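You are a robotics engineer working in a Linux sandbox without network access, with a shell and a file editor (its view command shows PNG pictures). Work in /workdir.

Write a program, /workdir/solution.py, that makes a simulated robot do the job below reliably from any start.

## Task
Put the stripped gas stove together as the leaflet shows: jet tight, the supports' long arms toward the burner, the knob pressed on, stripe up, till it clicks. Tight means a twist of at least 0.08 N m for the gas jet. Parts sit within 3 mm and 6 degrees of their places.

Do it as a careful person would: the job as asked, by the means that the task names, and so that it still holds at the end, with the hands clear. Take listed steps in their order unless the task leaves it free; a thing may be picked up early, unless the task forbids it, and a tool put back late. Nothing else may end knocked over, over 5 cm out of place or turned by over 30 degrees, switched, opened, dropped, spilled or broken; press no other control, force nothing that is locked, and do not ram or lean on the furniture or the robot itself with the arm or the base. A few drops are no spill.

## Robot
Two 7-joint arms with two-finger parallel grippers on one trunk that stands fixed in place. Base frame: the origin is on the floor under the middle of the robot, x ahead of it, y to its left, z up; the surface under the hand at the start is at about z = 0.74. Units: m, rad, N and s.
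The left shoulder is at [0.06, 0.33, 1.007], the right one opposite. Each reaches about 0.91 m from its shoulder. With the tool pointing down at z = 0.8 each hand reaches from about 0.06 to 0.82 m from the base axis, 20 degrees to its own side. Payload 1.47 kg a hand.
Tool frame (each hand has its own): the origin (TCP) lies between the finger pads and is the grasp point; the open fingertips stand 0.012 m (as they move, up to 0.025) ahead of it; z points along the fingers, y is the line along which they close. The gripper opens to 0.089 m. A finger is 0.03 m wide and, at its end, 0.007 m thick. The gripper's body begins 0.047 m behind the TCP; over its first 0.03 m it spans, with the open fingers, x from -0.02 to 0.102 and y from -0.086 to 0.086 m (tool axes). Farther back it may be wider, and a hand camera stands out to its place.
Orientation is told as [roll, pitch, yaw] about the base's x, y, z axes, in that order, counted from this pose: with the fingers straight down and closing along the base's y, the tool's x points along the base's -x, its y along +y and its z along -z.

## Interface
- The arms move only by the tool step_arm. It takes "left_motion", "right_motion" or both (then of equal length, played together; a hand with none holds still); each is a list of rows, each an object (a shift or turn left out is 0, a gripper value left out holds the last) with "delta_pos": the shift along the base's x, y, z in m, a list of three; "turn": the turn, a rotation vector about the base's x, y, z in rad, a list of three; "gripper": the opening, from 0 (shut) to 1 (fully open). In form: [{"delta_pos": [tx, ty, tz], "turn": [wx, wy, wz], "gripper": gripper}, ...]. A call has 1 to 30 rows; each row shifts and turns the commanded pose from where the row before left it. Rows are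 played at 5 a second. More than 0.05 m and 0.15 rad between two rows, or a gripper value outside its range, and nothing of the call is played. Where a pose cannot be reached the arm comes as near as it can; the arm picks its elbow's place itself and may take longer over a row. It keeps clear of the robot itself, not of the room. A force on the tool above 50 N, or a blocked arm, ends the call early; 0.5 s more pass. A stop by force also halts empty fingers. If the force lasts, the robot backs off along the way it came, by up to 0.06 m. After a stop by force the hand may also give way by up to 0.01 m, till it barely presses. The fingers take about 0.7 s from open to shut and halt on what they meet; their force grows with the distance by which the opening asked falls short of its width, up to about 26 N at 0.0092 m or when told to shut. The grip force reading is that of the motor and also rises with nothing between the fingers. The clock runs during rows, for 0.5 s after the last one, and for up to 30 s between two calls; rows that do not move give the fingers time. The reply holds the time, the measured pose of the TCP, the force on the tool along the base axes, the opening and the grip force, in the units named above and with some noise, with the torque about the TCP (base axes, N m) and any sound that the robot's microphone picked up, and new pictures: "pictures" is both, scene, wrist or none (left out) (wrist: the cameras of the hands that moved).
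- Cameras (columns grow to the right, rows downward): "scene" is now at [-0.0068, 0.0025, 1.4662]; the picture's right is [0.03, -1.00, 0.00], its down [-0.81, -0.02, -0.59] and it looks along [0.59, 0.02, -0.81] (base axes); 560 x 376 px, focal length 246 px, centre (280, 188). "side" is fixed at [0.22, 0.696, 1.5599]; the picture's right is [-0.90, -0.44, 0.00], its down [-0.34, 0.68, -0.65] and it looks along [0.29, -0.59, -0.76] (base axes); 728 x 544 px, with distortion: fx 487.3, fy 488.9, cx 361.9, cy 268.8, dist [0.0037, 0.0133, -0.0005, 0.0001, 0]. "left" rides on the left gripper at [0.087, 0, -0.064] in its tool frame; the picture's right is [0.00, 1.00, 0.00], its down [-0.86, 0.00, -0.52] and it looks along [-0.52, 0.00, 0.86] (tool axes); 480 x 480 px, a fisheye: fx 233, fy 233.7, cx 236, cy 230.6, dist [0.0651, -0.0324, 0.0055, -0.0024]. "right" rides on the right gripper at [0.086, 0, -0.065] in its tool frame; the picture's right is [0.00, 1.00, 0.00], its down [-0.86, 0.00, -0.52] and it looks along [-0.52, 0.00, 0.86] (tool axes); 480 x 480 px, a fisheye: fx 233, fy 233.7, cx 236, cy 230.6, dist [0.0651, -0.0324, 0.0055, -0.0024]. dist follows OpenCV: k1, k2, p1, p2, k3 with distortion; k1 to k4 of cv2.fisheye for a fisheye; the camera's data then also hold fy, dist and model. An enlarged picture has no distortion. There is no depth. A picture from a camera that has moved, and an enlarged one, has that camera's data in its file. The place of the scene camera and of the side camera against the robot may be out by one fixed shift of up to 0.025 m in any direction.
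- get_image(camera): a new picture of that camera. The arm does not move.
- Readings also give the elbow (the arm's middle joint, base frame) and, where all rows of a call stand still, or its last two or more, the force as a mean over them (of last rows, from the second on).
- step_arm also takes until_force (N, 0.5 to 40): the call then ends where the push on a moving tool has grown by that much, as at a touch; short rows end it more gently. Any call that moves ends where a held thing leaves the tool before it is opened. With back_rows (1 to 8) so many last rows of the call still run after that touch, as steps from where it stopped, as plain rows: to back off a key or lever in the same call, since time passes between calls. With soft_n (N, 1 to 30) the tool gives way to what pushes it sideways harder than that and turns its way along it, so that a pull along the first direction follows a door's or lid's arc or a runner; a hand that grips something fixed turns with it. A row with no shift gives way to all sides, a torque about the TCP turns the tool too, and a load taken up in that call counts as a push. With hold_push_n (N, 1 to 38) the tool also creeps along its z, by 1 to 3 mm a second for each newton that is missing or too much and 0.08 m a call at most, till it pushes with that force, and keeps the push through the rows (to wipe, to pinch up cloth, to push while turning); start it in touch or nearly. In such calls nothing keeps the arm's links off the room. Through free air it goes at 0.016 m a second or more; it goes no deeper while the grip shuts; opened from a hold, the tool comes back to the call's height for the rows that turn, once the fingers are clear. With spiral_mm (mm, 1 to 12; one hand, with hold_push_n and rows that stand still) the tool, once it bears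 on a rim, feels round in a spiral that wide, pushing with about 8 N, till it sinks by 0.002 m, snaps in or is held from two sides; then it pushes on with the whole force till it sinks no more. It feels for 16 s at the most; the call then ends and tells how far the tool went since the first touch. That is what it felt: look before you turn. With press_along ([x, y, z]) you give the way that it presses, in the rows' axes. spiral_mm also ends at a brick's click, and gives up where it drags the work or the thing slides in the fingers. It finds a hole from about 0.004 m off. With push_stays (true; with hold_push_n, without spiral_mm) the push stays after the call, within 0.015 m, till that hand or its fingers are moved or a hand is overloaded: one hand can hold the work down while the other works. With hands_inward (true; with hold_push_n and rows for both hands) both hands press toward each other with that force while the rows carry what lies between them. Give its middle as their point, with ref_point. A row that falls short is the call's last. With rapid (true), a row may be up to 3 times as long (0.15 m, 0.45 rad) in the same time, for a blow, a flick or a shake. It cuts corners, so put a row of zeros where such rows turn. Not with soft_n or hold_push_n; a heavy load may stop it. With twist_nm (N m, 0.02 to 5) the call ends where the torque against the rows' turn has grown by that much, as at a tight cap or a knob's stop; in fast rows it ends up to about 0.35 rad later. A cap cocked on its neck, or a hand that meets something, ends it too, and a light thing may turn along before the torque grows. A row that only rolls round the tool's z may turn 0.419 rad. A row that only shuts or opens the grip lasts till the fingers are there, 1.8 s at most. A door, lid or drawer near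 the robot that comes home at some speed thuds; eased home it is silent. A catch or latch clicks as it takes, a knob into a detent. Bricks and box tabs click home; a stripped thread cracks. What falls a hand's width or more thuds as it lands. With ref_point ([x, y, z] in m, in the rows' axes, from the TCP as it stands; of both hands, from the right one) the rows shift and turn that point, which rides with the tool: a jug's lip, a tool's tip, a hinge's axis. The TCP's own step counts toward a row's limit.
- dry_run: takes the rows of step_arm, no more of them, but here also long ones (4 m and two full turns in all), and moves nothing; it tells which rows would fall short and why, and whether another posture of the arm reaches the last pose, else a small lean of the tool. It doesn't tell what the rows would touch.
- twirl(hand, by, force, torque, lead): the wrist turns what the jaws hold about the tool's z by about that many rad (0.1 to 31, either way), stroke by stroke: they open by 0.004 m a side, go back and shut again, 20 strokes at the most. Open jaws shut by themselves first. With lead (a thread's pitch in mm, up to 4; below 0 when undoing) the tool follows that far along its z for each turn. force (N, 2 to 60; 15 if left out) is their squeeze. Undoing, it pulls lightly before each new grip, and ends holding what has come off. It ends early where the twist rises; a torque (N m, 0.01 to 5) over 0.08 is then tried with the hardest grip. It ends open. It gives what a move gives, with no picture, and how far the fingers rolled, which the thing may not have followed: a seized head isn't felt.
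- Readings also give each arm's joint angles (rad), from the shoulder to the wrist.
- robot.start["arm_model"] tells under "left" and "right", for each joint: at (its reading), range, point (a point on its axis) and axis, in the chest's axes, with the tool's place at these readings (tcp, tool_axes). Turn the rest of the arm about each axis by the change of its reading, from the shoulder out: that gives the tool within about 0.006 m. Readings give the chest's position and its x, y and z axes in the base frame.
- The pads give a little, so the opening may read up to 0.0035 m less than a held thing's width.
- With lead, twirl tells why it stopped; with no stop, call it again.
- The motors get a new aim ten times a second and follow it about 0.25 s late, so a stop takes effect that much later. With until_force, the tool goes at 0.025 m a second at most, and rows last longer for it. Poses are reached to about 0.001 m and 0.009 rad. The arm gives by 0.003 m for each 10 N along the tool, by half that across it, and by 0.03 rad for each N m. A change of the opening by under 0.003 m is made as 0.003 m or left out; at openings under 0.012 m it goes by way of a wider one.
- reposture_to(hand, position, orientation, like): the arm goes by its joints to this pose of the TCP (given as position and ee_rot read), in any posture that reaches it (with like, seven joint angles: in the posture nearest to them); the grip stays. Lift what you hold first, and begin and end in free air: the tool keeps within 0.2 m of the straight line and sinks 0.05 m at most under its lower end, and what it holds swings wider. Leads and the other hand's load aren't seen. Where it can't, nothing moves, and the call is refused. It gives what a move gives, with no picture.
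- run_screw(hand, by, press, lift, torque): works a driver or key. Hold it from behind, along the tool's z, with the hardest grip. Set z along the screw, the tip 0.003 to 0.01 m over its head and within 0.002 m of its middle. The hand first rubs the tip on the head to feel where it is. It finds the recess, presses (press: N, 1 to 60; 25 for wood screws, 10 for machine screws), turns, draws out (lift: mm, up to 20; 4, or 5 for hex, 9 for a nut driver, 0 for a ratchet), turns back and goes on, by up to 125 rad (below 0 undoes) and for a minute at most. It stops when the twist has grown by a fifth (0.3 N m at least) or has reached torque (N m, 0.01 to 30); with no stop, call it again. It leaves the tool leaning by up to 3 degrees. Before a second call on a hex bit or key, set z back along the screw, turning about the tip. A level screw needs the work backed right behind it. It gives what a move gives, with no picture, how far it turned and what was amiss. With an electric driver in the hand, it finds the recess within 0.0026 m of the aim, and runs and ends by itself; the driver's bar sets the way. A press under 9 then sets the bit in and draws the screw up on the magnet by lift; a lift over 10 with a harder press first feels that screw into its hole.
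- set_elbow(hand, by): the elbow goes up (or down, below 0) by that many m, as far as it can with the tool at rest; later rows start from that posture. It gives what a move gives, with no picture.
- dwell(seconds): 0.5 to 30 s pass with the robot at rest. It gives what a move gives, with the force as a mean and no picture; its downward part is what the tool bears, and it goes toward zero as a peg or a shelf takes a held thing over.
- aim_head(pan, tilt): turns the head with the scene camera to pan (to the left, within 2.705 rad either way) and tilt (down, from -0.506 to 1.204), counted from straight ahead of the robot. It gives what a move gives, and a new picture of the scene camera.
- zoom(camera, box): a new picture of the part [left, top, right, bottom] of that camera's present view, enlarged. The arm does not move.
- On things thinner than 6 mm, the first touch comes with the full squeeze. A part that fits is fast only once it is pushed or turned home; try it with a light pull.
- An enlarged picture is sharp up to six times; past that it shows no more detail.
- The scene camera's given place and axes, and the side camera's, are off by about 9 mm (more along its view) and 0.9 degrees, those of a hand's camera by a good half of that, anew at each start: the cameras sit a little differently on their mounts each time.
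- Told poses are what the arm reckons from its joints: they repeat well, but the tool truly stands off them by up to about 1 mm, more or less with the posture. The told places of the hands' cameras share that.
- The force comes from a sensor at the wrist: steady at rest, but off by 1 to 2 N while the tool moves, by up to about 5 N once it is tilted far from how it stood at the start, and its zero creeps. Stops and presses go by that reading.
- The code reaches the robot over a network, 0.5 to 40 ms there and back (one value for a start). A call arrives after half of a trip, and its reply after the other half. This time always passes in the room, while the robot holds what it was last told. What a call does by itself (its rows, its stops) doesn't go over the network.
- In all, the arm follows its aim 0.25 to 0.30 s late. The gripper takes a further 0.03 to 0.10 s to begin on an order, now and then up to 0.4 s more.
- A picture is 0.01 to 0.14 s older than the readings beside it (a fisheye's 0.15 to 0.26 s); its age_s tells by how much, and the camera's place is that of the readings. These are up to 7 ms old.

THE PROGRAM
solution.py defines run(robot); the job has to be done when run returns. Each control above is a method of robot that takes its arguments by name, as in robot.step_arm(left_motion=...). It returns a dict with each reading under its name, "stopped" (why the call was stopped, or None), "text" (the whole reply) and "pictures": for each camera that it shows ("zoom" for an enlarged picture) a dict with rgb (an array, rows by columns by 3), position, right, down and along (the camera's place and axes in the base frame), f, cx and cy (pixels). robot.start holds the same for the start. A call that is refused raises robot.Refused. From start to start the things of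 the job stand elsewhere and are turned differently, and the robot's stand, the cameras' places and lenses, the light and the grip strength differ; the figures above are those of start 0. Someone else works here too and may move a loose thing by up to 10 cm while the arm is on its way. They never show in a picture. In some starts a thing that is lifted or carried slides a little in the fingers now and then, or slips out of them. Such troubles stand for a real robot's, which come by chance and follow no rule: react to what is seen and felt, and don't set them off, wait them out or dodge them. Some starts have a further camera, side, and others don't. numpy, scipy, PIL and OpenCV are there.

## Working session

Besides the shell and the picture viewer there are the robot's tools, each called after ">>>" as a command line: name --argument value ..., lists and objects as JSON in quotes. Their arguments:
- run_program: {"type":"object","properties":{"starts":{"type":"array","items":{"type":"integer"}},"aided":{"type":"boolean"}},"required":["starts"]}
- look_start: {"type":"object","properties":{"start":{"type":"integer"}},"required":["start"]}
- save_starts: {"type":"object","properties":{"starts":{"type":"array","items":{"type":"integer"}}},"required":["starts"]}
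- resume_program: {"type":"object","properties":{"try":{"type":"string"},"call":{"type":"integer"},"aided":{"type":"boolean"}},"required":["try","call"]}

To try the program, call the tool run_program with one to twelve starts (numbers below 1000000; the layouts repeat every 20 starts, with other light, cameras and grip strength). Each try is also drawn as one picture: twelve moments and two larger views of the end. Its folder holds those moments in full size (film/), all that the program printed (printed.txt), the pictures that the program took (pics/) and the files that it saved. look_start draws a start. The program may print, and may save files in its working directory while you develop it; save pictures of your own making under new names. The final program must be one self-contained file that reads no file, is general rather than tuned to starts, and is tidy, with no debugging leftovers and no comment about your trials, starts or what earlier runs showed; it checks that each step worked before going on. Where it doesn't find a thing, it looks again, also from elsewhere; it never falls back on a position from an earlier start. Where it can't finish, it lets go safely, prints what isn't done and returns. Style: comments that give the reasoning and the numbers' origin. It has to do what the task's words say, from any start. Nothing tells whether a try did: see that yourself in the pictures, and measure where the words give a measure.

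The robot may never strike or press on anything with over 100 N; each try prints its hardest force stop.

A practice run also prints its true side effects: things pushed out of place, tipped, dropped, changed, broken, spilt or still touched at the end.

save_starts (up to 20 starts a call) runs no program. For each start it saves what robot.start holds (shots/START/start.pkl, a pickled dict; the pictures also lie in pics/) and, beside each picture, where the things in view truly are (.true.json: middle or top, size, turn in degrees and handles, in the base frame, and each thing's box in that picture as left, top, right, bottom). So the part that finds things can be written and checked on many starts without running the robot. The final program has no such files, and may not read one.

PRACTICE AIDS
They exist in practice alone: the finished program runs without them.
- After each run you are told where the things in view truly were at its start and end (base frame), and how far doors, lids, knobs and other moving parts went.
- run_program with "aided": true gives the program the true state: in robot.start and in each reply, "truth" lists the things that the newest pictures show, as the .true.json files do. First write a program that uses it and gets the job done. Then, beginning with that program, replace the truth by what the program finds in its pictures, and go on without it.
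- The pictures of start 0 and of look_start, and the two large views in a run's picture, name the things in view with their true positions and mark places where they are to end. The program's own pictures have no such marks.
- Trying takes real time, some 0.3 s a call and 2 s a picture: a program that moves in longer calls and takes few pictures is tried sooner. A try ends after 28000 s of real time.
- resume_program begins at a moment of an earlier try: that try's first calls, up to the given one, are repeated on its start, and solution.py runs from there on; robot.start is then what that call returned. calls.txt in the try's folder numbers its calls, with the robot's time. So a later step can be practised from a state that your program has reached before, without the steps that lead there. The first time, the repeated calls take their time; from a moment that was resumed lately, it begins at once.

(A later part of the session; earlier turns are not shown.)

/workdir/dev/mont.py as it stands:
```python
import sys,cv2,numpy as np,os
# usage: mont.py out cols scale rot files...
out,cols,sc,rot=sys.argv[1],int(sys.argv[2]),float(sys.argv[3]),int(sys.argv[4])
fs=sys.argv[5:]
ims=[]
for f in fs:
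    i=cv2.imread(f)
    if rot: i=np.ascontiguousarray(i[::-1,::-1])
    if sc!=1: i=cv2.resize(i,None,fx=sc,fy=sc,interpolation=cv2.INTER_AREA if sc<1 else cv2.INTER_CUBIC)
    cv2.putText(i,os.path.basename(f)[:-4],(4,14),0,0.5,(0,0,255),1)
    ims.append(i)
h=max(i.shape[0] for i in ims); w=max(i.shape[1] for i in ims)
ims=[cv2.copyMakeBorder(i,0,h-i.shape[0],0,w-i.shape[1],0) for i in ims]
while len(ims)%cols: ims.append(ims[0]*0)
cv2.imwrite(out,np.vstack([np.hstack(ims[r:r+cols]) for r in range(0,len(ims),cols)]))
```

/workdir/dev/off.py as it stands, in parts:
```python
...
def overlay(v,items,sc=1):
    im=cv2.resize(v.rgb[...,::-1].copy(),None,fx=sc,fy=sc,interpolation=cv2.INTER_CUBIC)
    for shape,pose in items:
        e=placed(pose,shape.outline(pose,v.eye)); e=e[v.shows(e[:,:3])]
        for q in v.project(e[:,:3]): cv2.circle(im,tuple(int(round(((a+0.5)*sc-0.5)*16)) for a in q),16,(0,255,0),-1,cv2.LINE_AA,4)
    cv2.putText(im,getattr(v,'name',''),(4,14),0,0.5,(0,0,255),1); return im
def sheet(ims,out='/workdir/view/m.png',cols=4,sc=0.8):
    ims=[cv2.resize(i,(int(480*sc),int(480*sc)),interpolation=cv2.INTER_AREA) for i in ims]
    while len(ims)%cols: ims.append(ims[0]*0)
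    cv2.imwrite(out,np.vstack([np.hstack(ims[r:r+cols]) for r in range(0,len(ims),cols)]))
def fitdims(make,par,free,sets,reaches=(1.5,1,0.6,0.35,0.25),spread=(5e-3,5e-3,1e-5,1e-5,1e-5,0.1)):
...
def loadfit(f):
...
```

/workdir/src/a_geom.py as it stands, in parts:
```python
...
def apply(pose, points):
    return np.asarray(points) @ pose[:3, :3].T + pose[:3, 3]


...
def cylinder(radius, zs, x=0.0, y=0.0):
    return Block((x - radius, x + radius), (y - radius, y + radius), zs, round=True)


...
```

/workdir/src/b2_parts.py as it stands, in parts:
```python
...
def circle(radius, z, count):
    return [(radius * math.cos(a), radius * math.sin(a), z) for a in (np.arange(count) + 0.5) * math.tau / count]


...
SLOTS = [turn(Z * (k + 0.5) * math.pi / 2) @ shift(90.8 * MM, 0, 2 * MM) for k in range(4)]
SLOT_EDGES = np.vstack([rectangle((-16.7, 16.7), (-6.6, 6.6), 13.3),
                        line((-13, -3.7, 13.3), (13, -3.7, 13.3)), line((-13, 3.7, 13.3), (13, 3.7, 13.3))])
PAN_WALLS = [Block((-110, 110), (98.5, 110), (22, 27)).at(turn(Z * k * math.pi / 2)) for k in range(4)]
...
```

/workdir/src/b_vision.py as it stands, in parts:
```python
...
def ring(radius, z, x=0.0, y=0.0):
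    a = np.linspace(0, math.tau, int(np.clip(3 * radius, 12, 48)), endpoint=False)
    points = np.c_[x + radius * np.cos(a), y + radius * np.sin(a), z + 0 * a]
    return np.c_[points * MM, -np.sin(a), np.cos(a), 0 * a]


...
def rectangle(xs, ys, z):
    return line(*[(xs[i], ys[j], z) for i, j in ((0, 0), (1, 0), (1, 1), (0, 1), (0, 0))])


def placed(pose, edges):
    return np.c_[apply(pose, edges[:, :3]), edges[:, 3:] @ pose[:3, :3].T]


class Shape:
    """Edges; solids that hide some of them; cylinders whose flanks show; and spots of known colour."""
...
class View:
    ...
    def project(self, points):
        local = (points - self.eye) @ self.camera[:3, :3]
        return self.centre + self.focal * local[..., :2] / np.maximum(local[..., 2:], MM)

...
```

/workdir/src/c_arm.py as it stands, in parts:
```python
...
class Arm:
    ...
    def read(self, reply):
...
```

View /workdir/view/m.png

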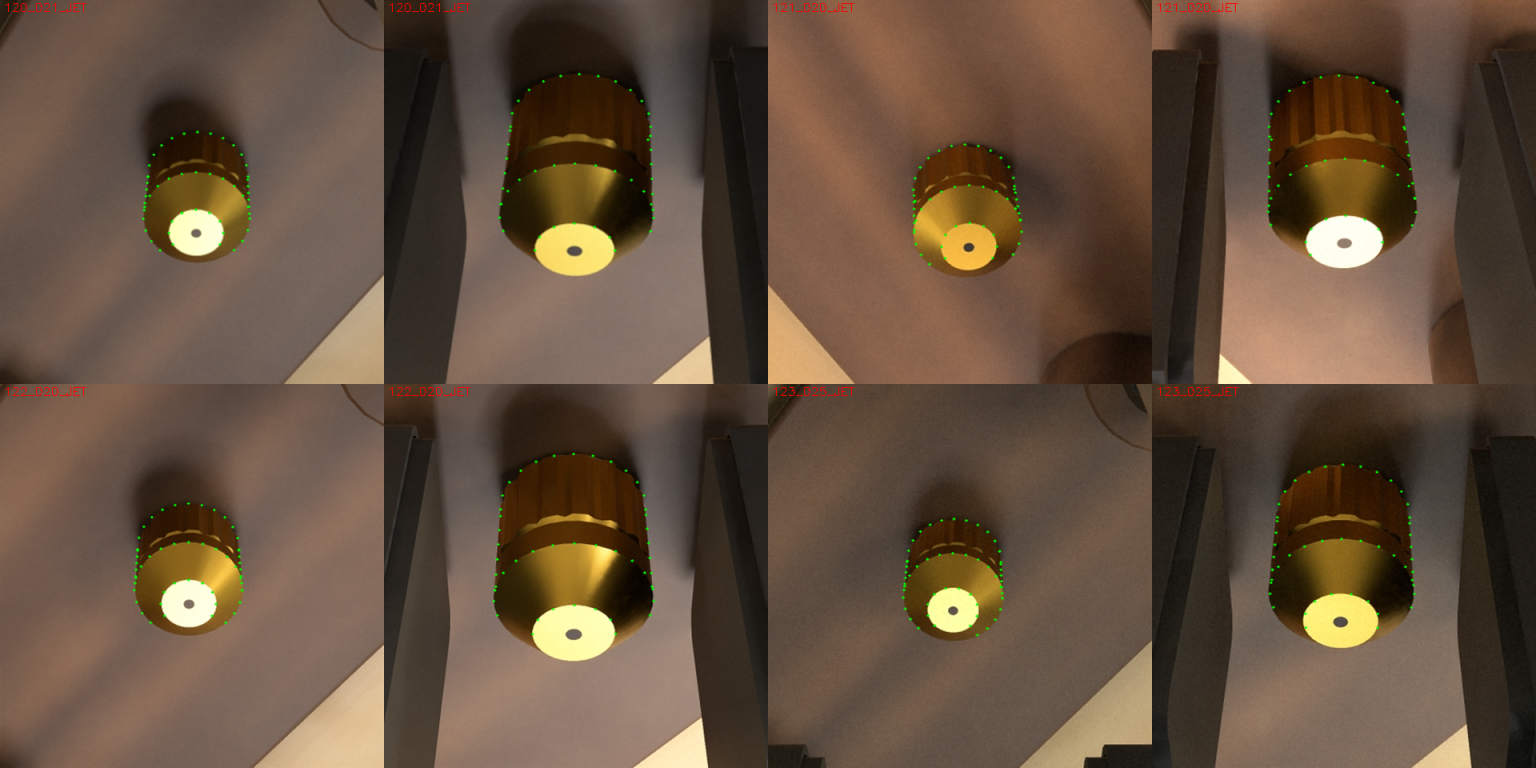

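```bash
cd /workdir; for s in 121 123; do echo "-- $s"; awk '/===== drip pan/{p=1} p' runs/021_start$s/log.txt | grep -v "END\|now" | cut -c1-190 | head -34; done; python3 dev/mont.py view/m.png 4 0.9 0 runs/021_start120/o_037_PAN_3.jpg runs/021_start120/o_038_PAN_0.jpg runs/021_start123/o_041_PAN_3.jpg runs/021_start123/o_042_PAN_0.jpg
```

```text
-- 121
[193 328] ===== drip pan
[194 330]   grip 63.2 -> 63.6 F [-0.2  0.3  0.2]
[197 335] travel left [501.3 505.9 835.8] q [-0.49  0.2   0.11  2.2  -0.03  0.73 -1.4 ] err 0.5
[199 335]  fit 035_PAN 0.86 (502.3 507.0 740.0 | -0.1 -0.0 -89.9) d [-0.31 -0.27  0.03] T [0.503, 0.507, 0.754] y-90.0 t0 z0.74
[201 339]   press False (6, 0.004) short [ 0.11  0.53 -0.14] F [-0.2  0.6  0.6] M [-0.09 -0.02  0.01]
[204 340]  fit 036_PAN 0.82 (502.5 507.0 740.2 | -0.2 -0.0 -89.9) d [0.19 0.03 0.17] T [0.503, 0.507, 0.754] y-90.0 t0 z0.74
[205 341]   grip 0.0 -> 50.4 F [-0.3  0.9  0.5]
[207 342]  fit 037_PAN 0.64 (502.4 507.1 740.2 | -0.2 0.2 -89.9) d [-0.1   0.04  0.01] T [0.503, 0.507, 0.754] y-90.0 t0 z0.74
[207 342]  fit 038_PAN 0.64 (502.3 507.2 740.1 | -0.2 0.2 -89.9) d [ 0.   -0.19  0.63] T [0.503, 0.507, 0.754] y-90.0 t0 z0.74
[207 342]   held drip pan (0.3 0.1 26.2 | 173.6 46.8 0.3) open 50.4 F [-0.4  0.3  0.7]
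[208 344]   vantage stove [ 80. -80.   0.]
[210 349] reposture_to {'hand': 'left'} | 
[212 351] travel left [564.3 131.7 878. ] q [ 0.35  0.33  0.02  1.88 -0.01  0.93 -0.66] err 0.4
[214 351]  fit 039_STOVE 0.21 (470.9 210.3 740.0 | -0.0 -0.0 -89.4) d [-1.85  1.38  0.14] T [0.479, 0.19, 0.779] y-90.0 t0 z0.74
-- 123
[149 264] ===== drip pan
[150 265]   grip 63.2 -> 63.6 F [-0.2  0.2 -0.1]
[153 270] travel left [589.8 459.3 836.2] q [-0.02  0.42 -0.24  1.9   0.13  0.85 -1.73] err 0.3
[155 270]  fit 040_PAN 0.85 (590.4 460.5 740.2 | -0.1 0.0 -94.8) d [ 0.28 -0.02  0.25] T [0.59, 0.46, 0.754] y-95.0 t0 z0.74
[157 274]   press False (6, 0.004) short [0.2  0.03 0.45] F [-0.4  0.4  0. ] M [-0.05 -0.05  0.  ]
[160 275]  fit 041_PAN 0.81 (590.5 460.4 740.6 | -0.1 0.0 -94.8) d [ 0.13 -0.03  0.37] T [0.59, 0.46, 0.754] y-95.0 t0 z0.74
[161 277]   grip 0.0 -> 52.1 F [-0.3 -0.1  1.3]
[163 278]  fit 042_PAN 0.54 (590.5 459.9 741.2 | -0.3 -0.5 -94.7) d [ 0.04 -0.5   0.61] T [0.59, 0.46, 0.754] y-95.0 t0 z0.74
[163 278]  fit 043_PAN 0.51 (589.7 465.5 732.2 | -0.1 -0.1 -94.7) d [ 0.24 -0.12  0.58] T [0.59, 0.46, 0.754] y-95.0 t0 z0.74
[163 278]   held drip pan (0.7 0.0 26.0 | -178.4 -23.3 1.1) open 52.1 F [-0.2  0.1 -0.3]
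[164 280] !!! TROUBLE Lost('the drip pan slipped from the fingers') [('left', array([590.1, 460.2, 837. ]), 0.0), ('right', array([ 299.9, -449.6, 1080.1]), 0.0888)]
[167 283]   grip 88.8 -> 88.8 F [-0.3  0.2 -0.2]
[169 285]   grip 88.8 -> 88.8 F [0.9 0.5 0.1]
[175 291] travel left [ 510.   459.8 1079.7] q [-0.11 -0.41 -0.21  2.3   0.11  0.74 -0.38] err 0.4
[178 291]  fit 044_PAN 0.94 (590.5 459.0 740.3 | -0.0 -0.0 -94.8) d [ 0.04 -0.08  0.29] T [0.591, 0.46, 0.754] y-95.0 t0 z0.74
[178 291] found drip pan (590.5 459.0 740.3 | -0.0 -0.0 -94.8) 0.9361941260074883
[178 291] ===== drip pan
[179 295]   grip 63.2 -> 62.9 F [-0.1  0.2 -0.5]
[182 300] travel left [589.9 458.8 837.2] q [-0.05  0.41 -0.21  1.9   0.11  0.84 -1.45] err 0.8
[184 300]  fit 045_PAN 0.88 (590.7 459.9 740.6 | -0.0 0.0 -94.8) d [ 0.26 -0.43  0.64] T [0.591, 0.46, 0.754] y-95.0 t0 z0.74
[186 304]   press False (6, 0.004) short [ 0.6  -0.64  0.05] F [-0.1  0.2  0.2] M [-0.04 -0.02  0.  ]
[189 305]  fit 046_PAN 0.81 (590.8 459.9 740.6 | -0.1 0.1 -94.8) d [ 0.1  -0.01 -0.05] T [0.591, 0.46, 0.754] y-95.0 t0 z0.74
[190 306]   grip 0.0 -> 49.9 F [-0.2  0.3  0.3]
[192 308]  fit 047_PAN 0.55 (590.8 459.8 740.6 | -0.2 -0.4 -94.8) d [-0.05 -0.13 -0.04] T [0.591, 0.46, 0.754] y-95.0 t0 z0.74
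[192 308]  fit 048_PAN 0.53 (588.7 463.9 732.4 | -0.3 -0.6 -94.7) d [-0.23 -0.09  0.11] T [0.591, 0.46, 0.754] y-95.0 t0 z0.74
[192 308]   held drip pan (-0.5 0.1 26.4 | 173.9 46.5 -0.2) open 49.9 F [-0.2  0.2  0.3]
[193 309]   vantage stove [ 40. -80.   0.]
[196 314] travel left [575.7  81.  879.1] q [ 0.49  0.43 -0.05  1.74  0.02  0.98 -0.61] err 0.6
[198 314]  fit 049_STOVE 0.00 (536.6 150.2 740.4 | -0.0 0.0 -87.0) d [0. 0. 0.] T [0.53, 0.14, 0.779] y-90.0 t0 z0.74
[203 322] travel left [591.1 459.1 797.3] q [-0.04  0.49 -0.22  1.92  0.15  0.75 -1.48] err 0.4
[204 326]   press True (4, 0.002) short [-0.22 -0.37  9.83] F [-0.3  0.2 -2.3] M [-0.03 -0.03  0.  ]
[205 328]   grip 63.2 -> 62.9 F [-0.1  0.2  0. ]
[208 331]   grip 88.8 -> 88.8 F [-0.2 -0.1 -0.1]
[210 332]   grip 88.8 -> 88.8 F [1.1 0.8 0.4]
```

View /workdir/view/m.png

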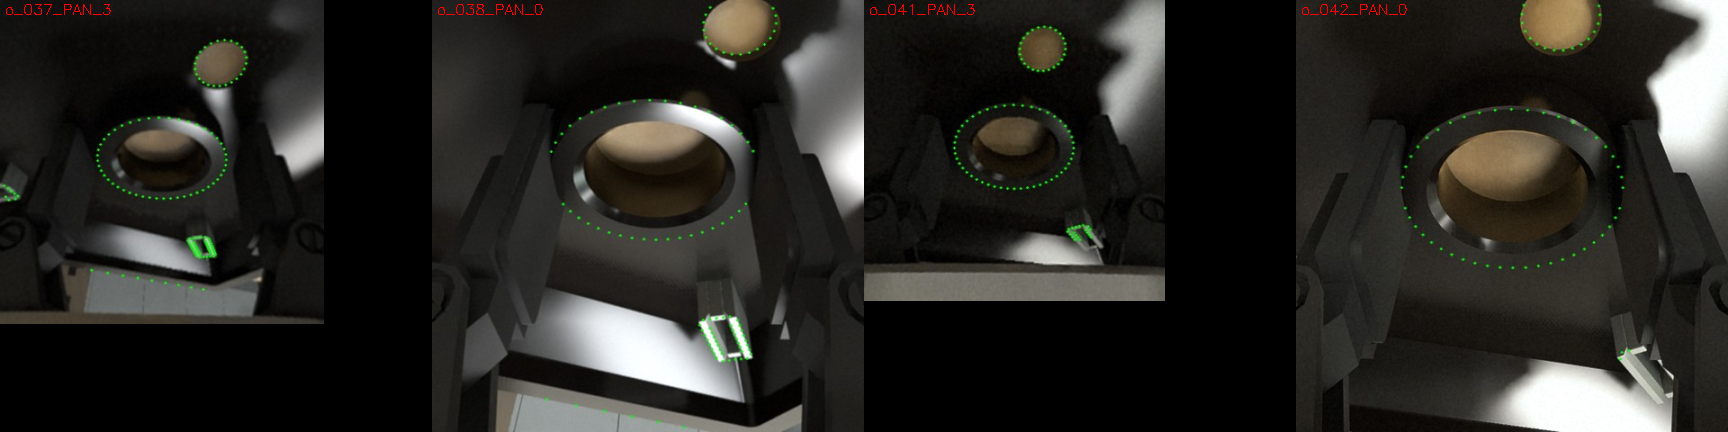

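```bash
cd /workdir; tail -22 runs/021_start121/log.txt | cut -c1-200; tail -14 runs/021_start121/calls.txt | cut -c1-260; cat runs/021_start121/printed.txt | tail; ls runs/021_start121/film; ls runs/021_start121/pics | tail -5
```

```text
[207 342]  fit 037_PAN 0.64 (502.4 507.1 740.2 | -0.2 0.2 -89.9) d [-0.1   0.04  0.01] T [0.503, 0.507, 0.754] y-90.0 t0 z0.74
[207 342]  fit 038_PAN 0.64 (502.3 507.2 740.1 | -0.2 0.2 -89.9) d [ 0.   -0.19  0.63] T [0.503, 0.507, 0.754] y-90.0 t0 z0.74
[207 342]   held drip pan (0.3 0.1 26.2 | 173.6 46.8 0.3) open 50.4 F [-0.4  0.3  0.7]
[208 344]   vantage stove [ 80. -80.   0.]
[210 349] reposture_to {'hand': 'left'} | 
[212 351] travel left [564.3 131.7 878. ] q [ 0.35  0.33  0.02  1.88 -0.01  0.93 -0.66] err 0.4
[214 351]  fit 039_STOVE 0.21 (470.9 210.3 740.0 | -0.0 -0.0 -89.4) d [-1.85  1.38  0.14] T [0.479, 0.19, 0.779] y-90.0 t0 z0.74
[218 358] step_arm {} | heard: thud / stopped in row 4 (left hand): the held thing left the tool; the commanded pose is now the measured one
[221 358] END stripped gas stove[0.479, 0.19, 0.779] y-90.0 t0 z[0.74, 0.818]
[221 358] END spark igniter[0.485, 0.17, 0.794] y-147.0 t0 z[0.762, 0.827]
[221 358] END drip pan[0.505, 0.508, 0.754] y-90.0 t0 z[0.74, 0.767]
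[221 358] END burner cup[0.586, -0.317, 0.766] y-8.0 t0 z[0.74, 0.791]
[221 358] END burner crown[0.309, 0.587, 0.756] y-87.0 t0 z[0.748, 0.764]
[221 358] END burner cap[0.364, -0.251, 0.748] y148.0 t0 z[0.74, 0.757]
[221 358] END canister bay cover[0.492, -0.045, 0.753] y-90.0 t0 z[0.74, 0.766]
[221 358] END pan support[0.561, -0.13, 0.775] y-124.0 t0 z[0.748, 0.803]
[221 358] END pan support[0.595, -0.153, 0.775] y-124.0 t0 z[0.748, 0.803]
[221 358] END pan support[0.628, -0.175, 0.775] y-124.0 t0 z[0.748, 0.803]
[221 358] END pan support[0.661, -0.197, 0.775] y-124.0 t0 z[0.748, 0.803]
[221 358] END gas jet[0.485, 0.211, 0.779] y-73.0 t0 z[0.77, 0.788]
[221 358] END gas knob[0.304, -0.147, 0.768] y-87.0 t90 z[0.749, 0.788]
[221 358] END leaflet[0.748, 0.236, 0.873] y-93.0 t0 z[0.74, 1.005]
208 343.7 s step_arm
209 347.7 s step_arm
210 348.9 s reposture_to
211 349.7 s step_arm
212 350.7 s dwell
213 350.7 s get_image
214 350.8 s zoom
215 352.0 s dwell
216 353.0 s step_arm
217 356.4 s step_arm
218 357.7 s step_arm
219 357.7 s get_image
220 357.7 s get_image
221 357.7 s get_image
Stopped: the stove has moved. Not done: drip pan, cup, crown, cap, supports, cover, knob.
The hands aren't parked: the drip pan slipped from the fingers.
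00_0s.png
01_18s.png
02_35s.png
03_59s.png
04_78s.png
05_98s.png
06_119s.png
07_140s.png
08_168s.png
09_277s.png
10_325s.png
11_358s.png
252_scene.png
253_left.json
253_left.png
254_right.json
254_right.png
```

View /workdir/runs/021_start121/film.png

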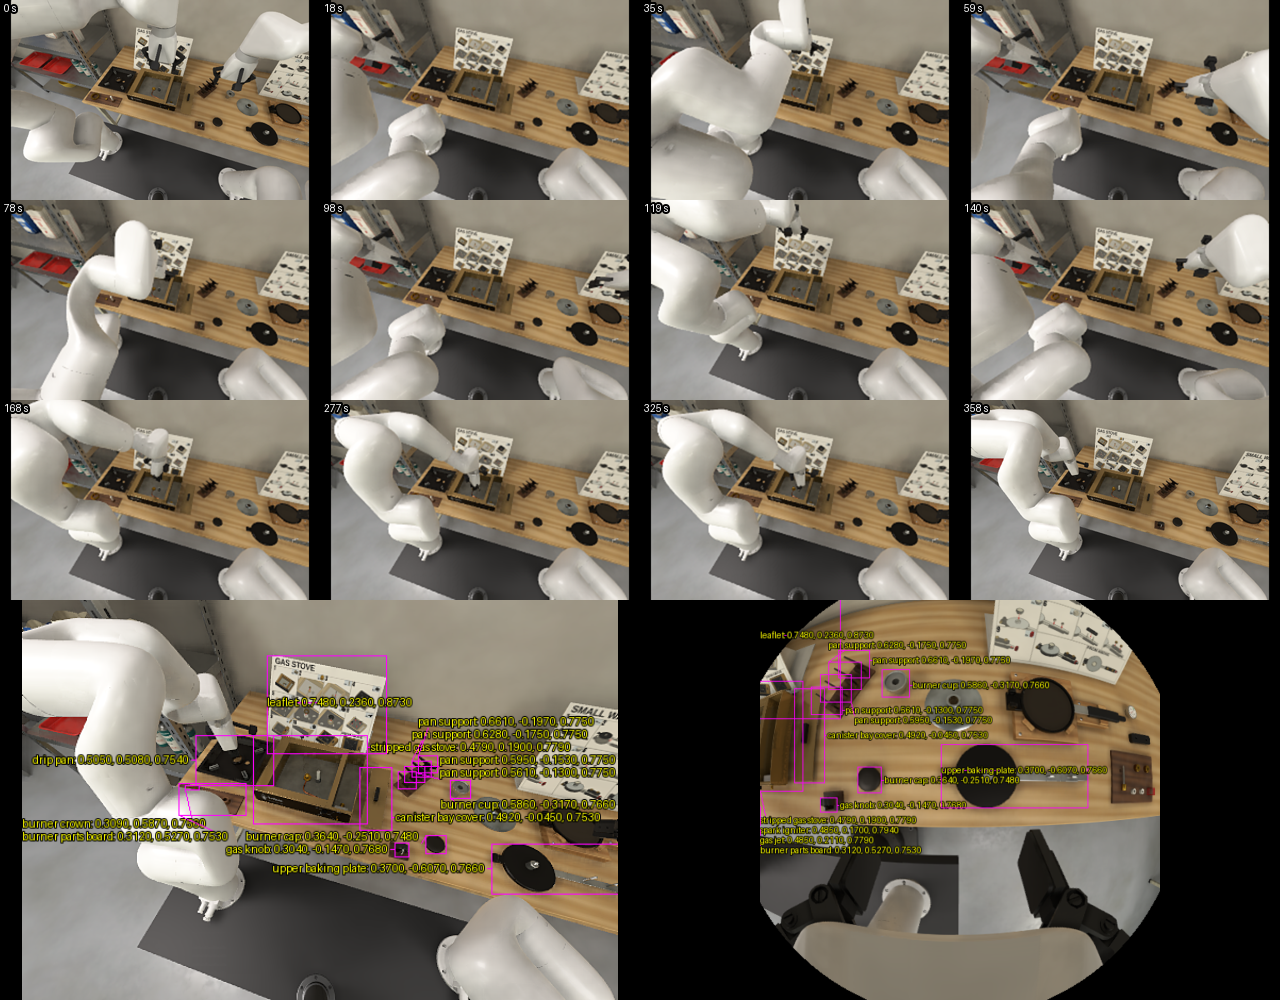

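```bash
cd /workdir; cat > dev/t16.py <<'EOF'
exec(open('/workdir/dev/off.py').read())
ims=[]
for s,a in ((120,38),(121,37),(123,42),(123,47)):
    A=loadfit('/workdir/runs/021_start%d/f_%03d_PAN.pkl'%(s,a)); v=A['views'][0]
    im=(255*np.clip(v.rgb[...,::-1]/120.,0,1)**0.6).astype(np.uint8)
    im=cv2.resize(im,None,fx=1.6,fy=1.6,interpolation=cv2.INTER_CUBIC)
    for r,z in((25.6,15.6),(25.6,2)):
        for q in v.project(apply(A['pose'],ring(r,z)[:,:3])): cv2.circle(im,tuple(int((x+.5)*1.6) for x in q),1,(0,255,0),-1)
    ims.append(im[:560])
cv2.imwrite('view/m.png',np.vstack([np.hstack(ims[:2]),np.hstack(ims[2:])]))
EOF
OMP_NUM_THREADS=1 python3 dev/t16.py
```

```text
(no output)
```

View /workdir/view/m.png

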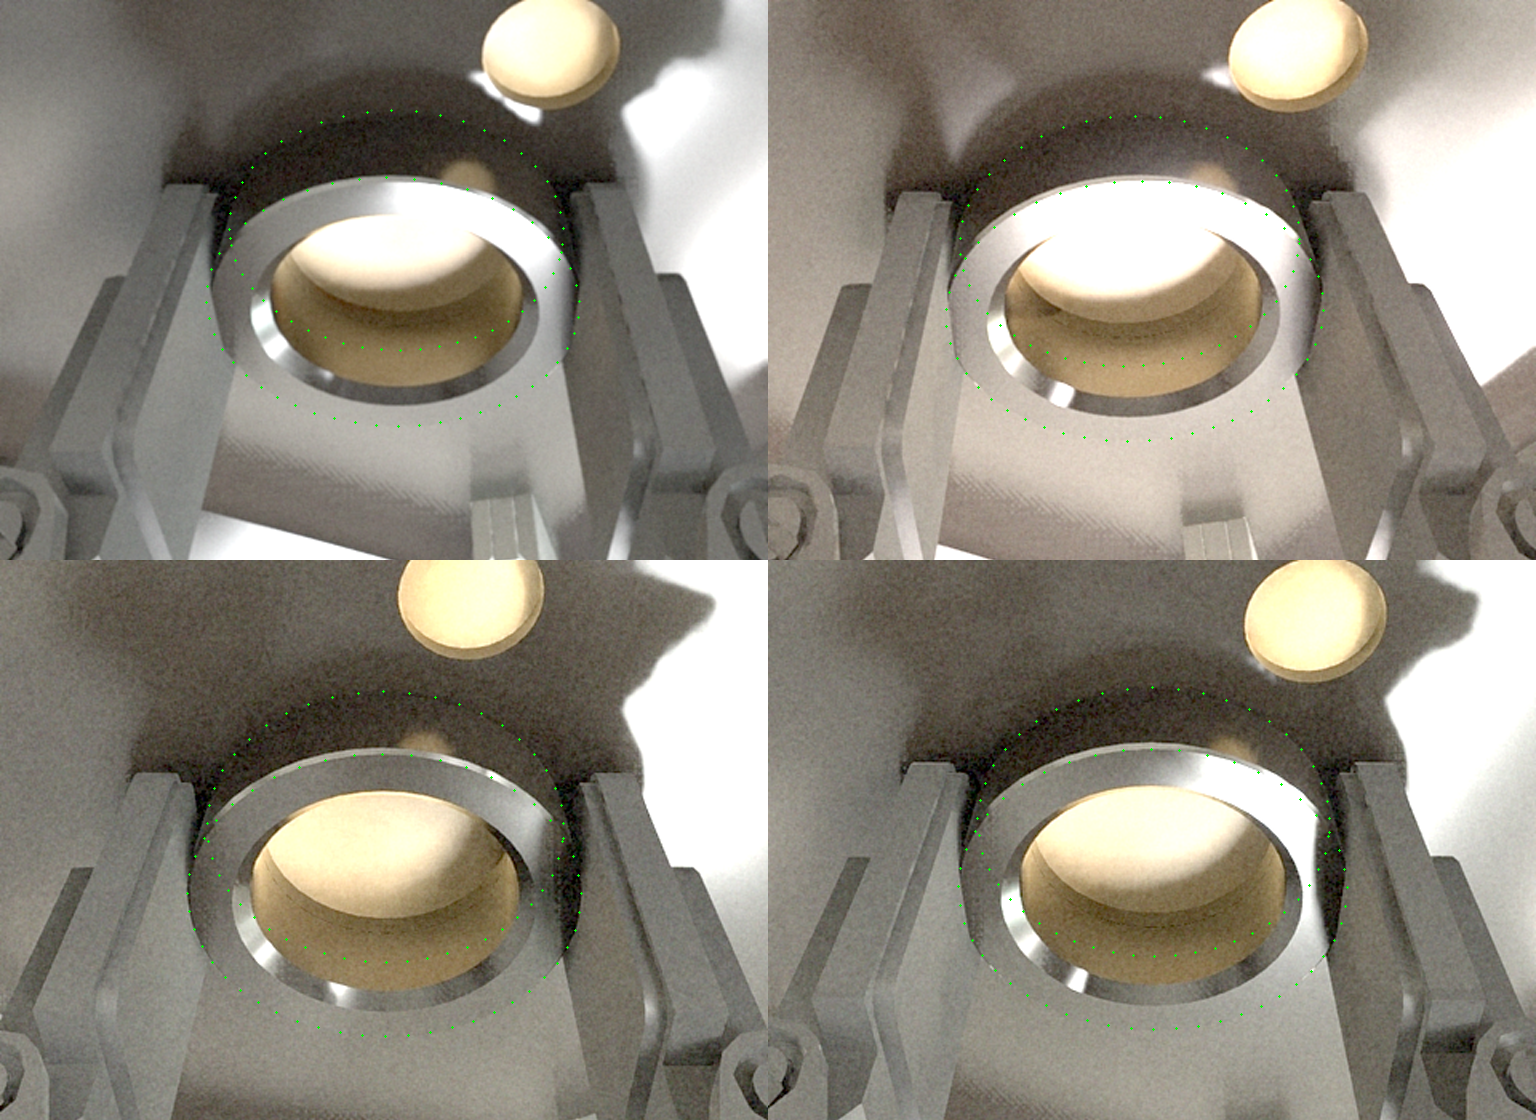

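```bash
cd /workdir; cat > dev/t15.py <<'EOF'
exec(open('/workdir/dev/off.py').read())
sets=[]
for s,a,b in ((120,37,38),(121,36,37),(123,41,42),(123,46,47)):
    A=loadfit('/workdir/runs/021_start%d/f_%03d_PAN.pkl'%(s,a)); B=loadfit('/workdir/runs/021_start%d/f_%03d_PAN.pkl'%(s,b)); 
    p=A['pose'].copy(); sets.append([p,A['views']+B['views']])
def make(p):
    return Shape([rectangle((-110, 110), (-110, 110), 27), ring(p['r1'],p['z1']), ring(p['r2'],p['z1']),ring(p['r3'],p['z3']), ring(p['rh'], p['zh'], x=41)]
          + [placed(slot, SLOT_EDGES) for slot in SLOTS], PAN_WALLS + [cylinder(25.6, (0, 12))])
par=dict(r1=25.6,z1=15.6,r2=20,r3=17.5,z3=13.5,rh=8.4,zh=1)
par=fitdims(make,par,list(par),sets,spread=(5e-3,5e-3,1e-3,1e-5,1e-5,1e-1))
for s in sets: print(s[0][:3,3]*1e3)
sh=make(par)
for s in sets:
    for v in s[1]: v.rgb=(255*np.clip(v.rgb/160.,0,1)**0.7).astype(np.uint8)
sheet([overlay(v,[(sh,s[0])]) for s in sets[::2] for v in (s[1][1],s[1][4])],cols=4,sc=1)
EOF
OMP_NUM_THREADS=1 python3 dev/t15.py
```

```text
share 0.81 med 0.42 r1=25.53, z1=15.44, r2=19.94, r3=18.02, z3=13.33, rh=8.35, zh=0.27
[604.75 432.73 740.51]
[502.41 507.13 740.17]
[590.41 460.44 740.75]
[590.75 460.03 740.59]
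```

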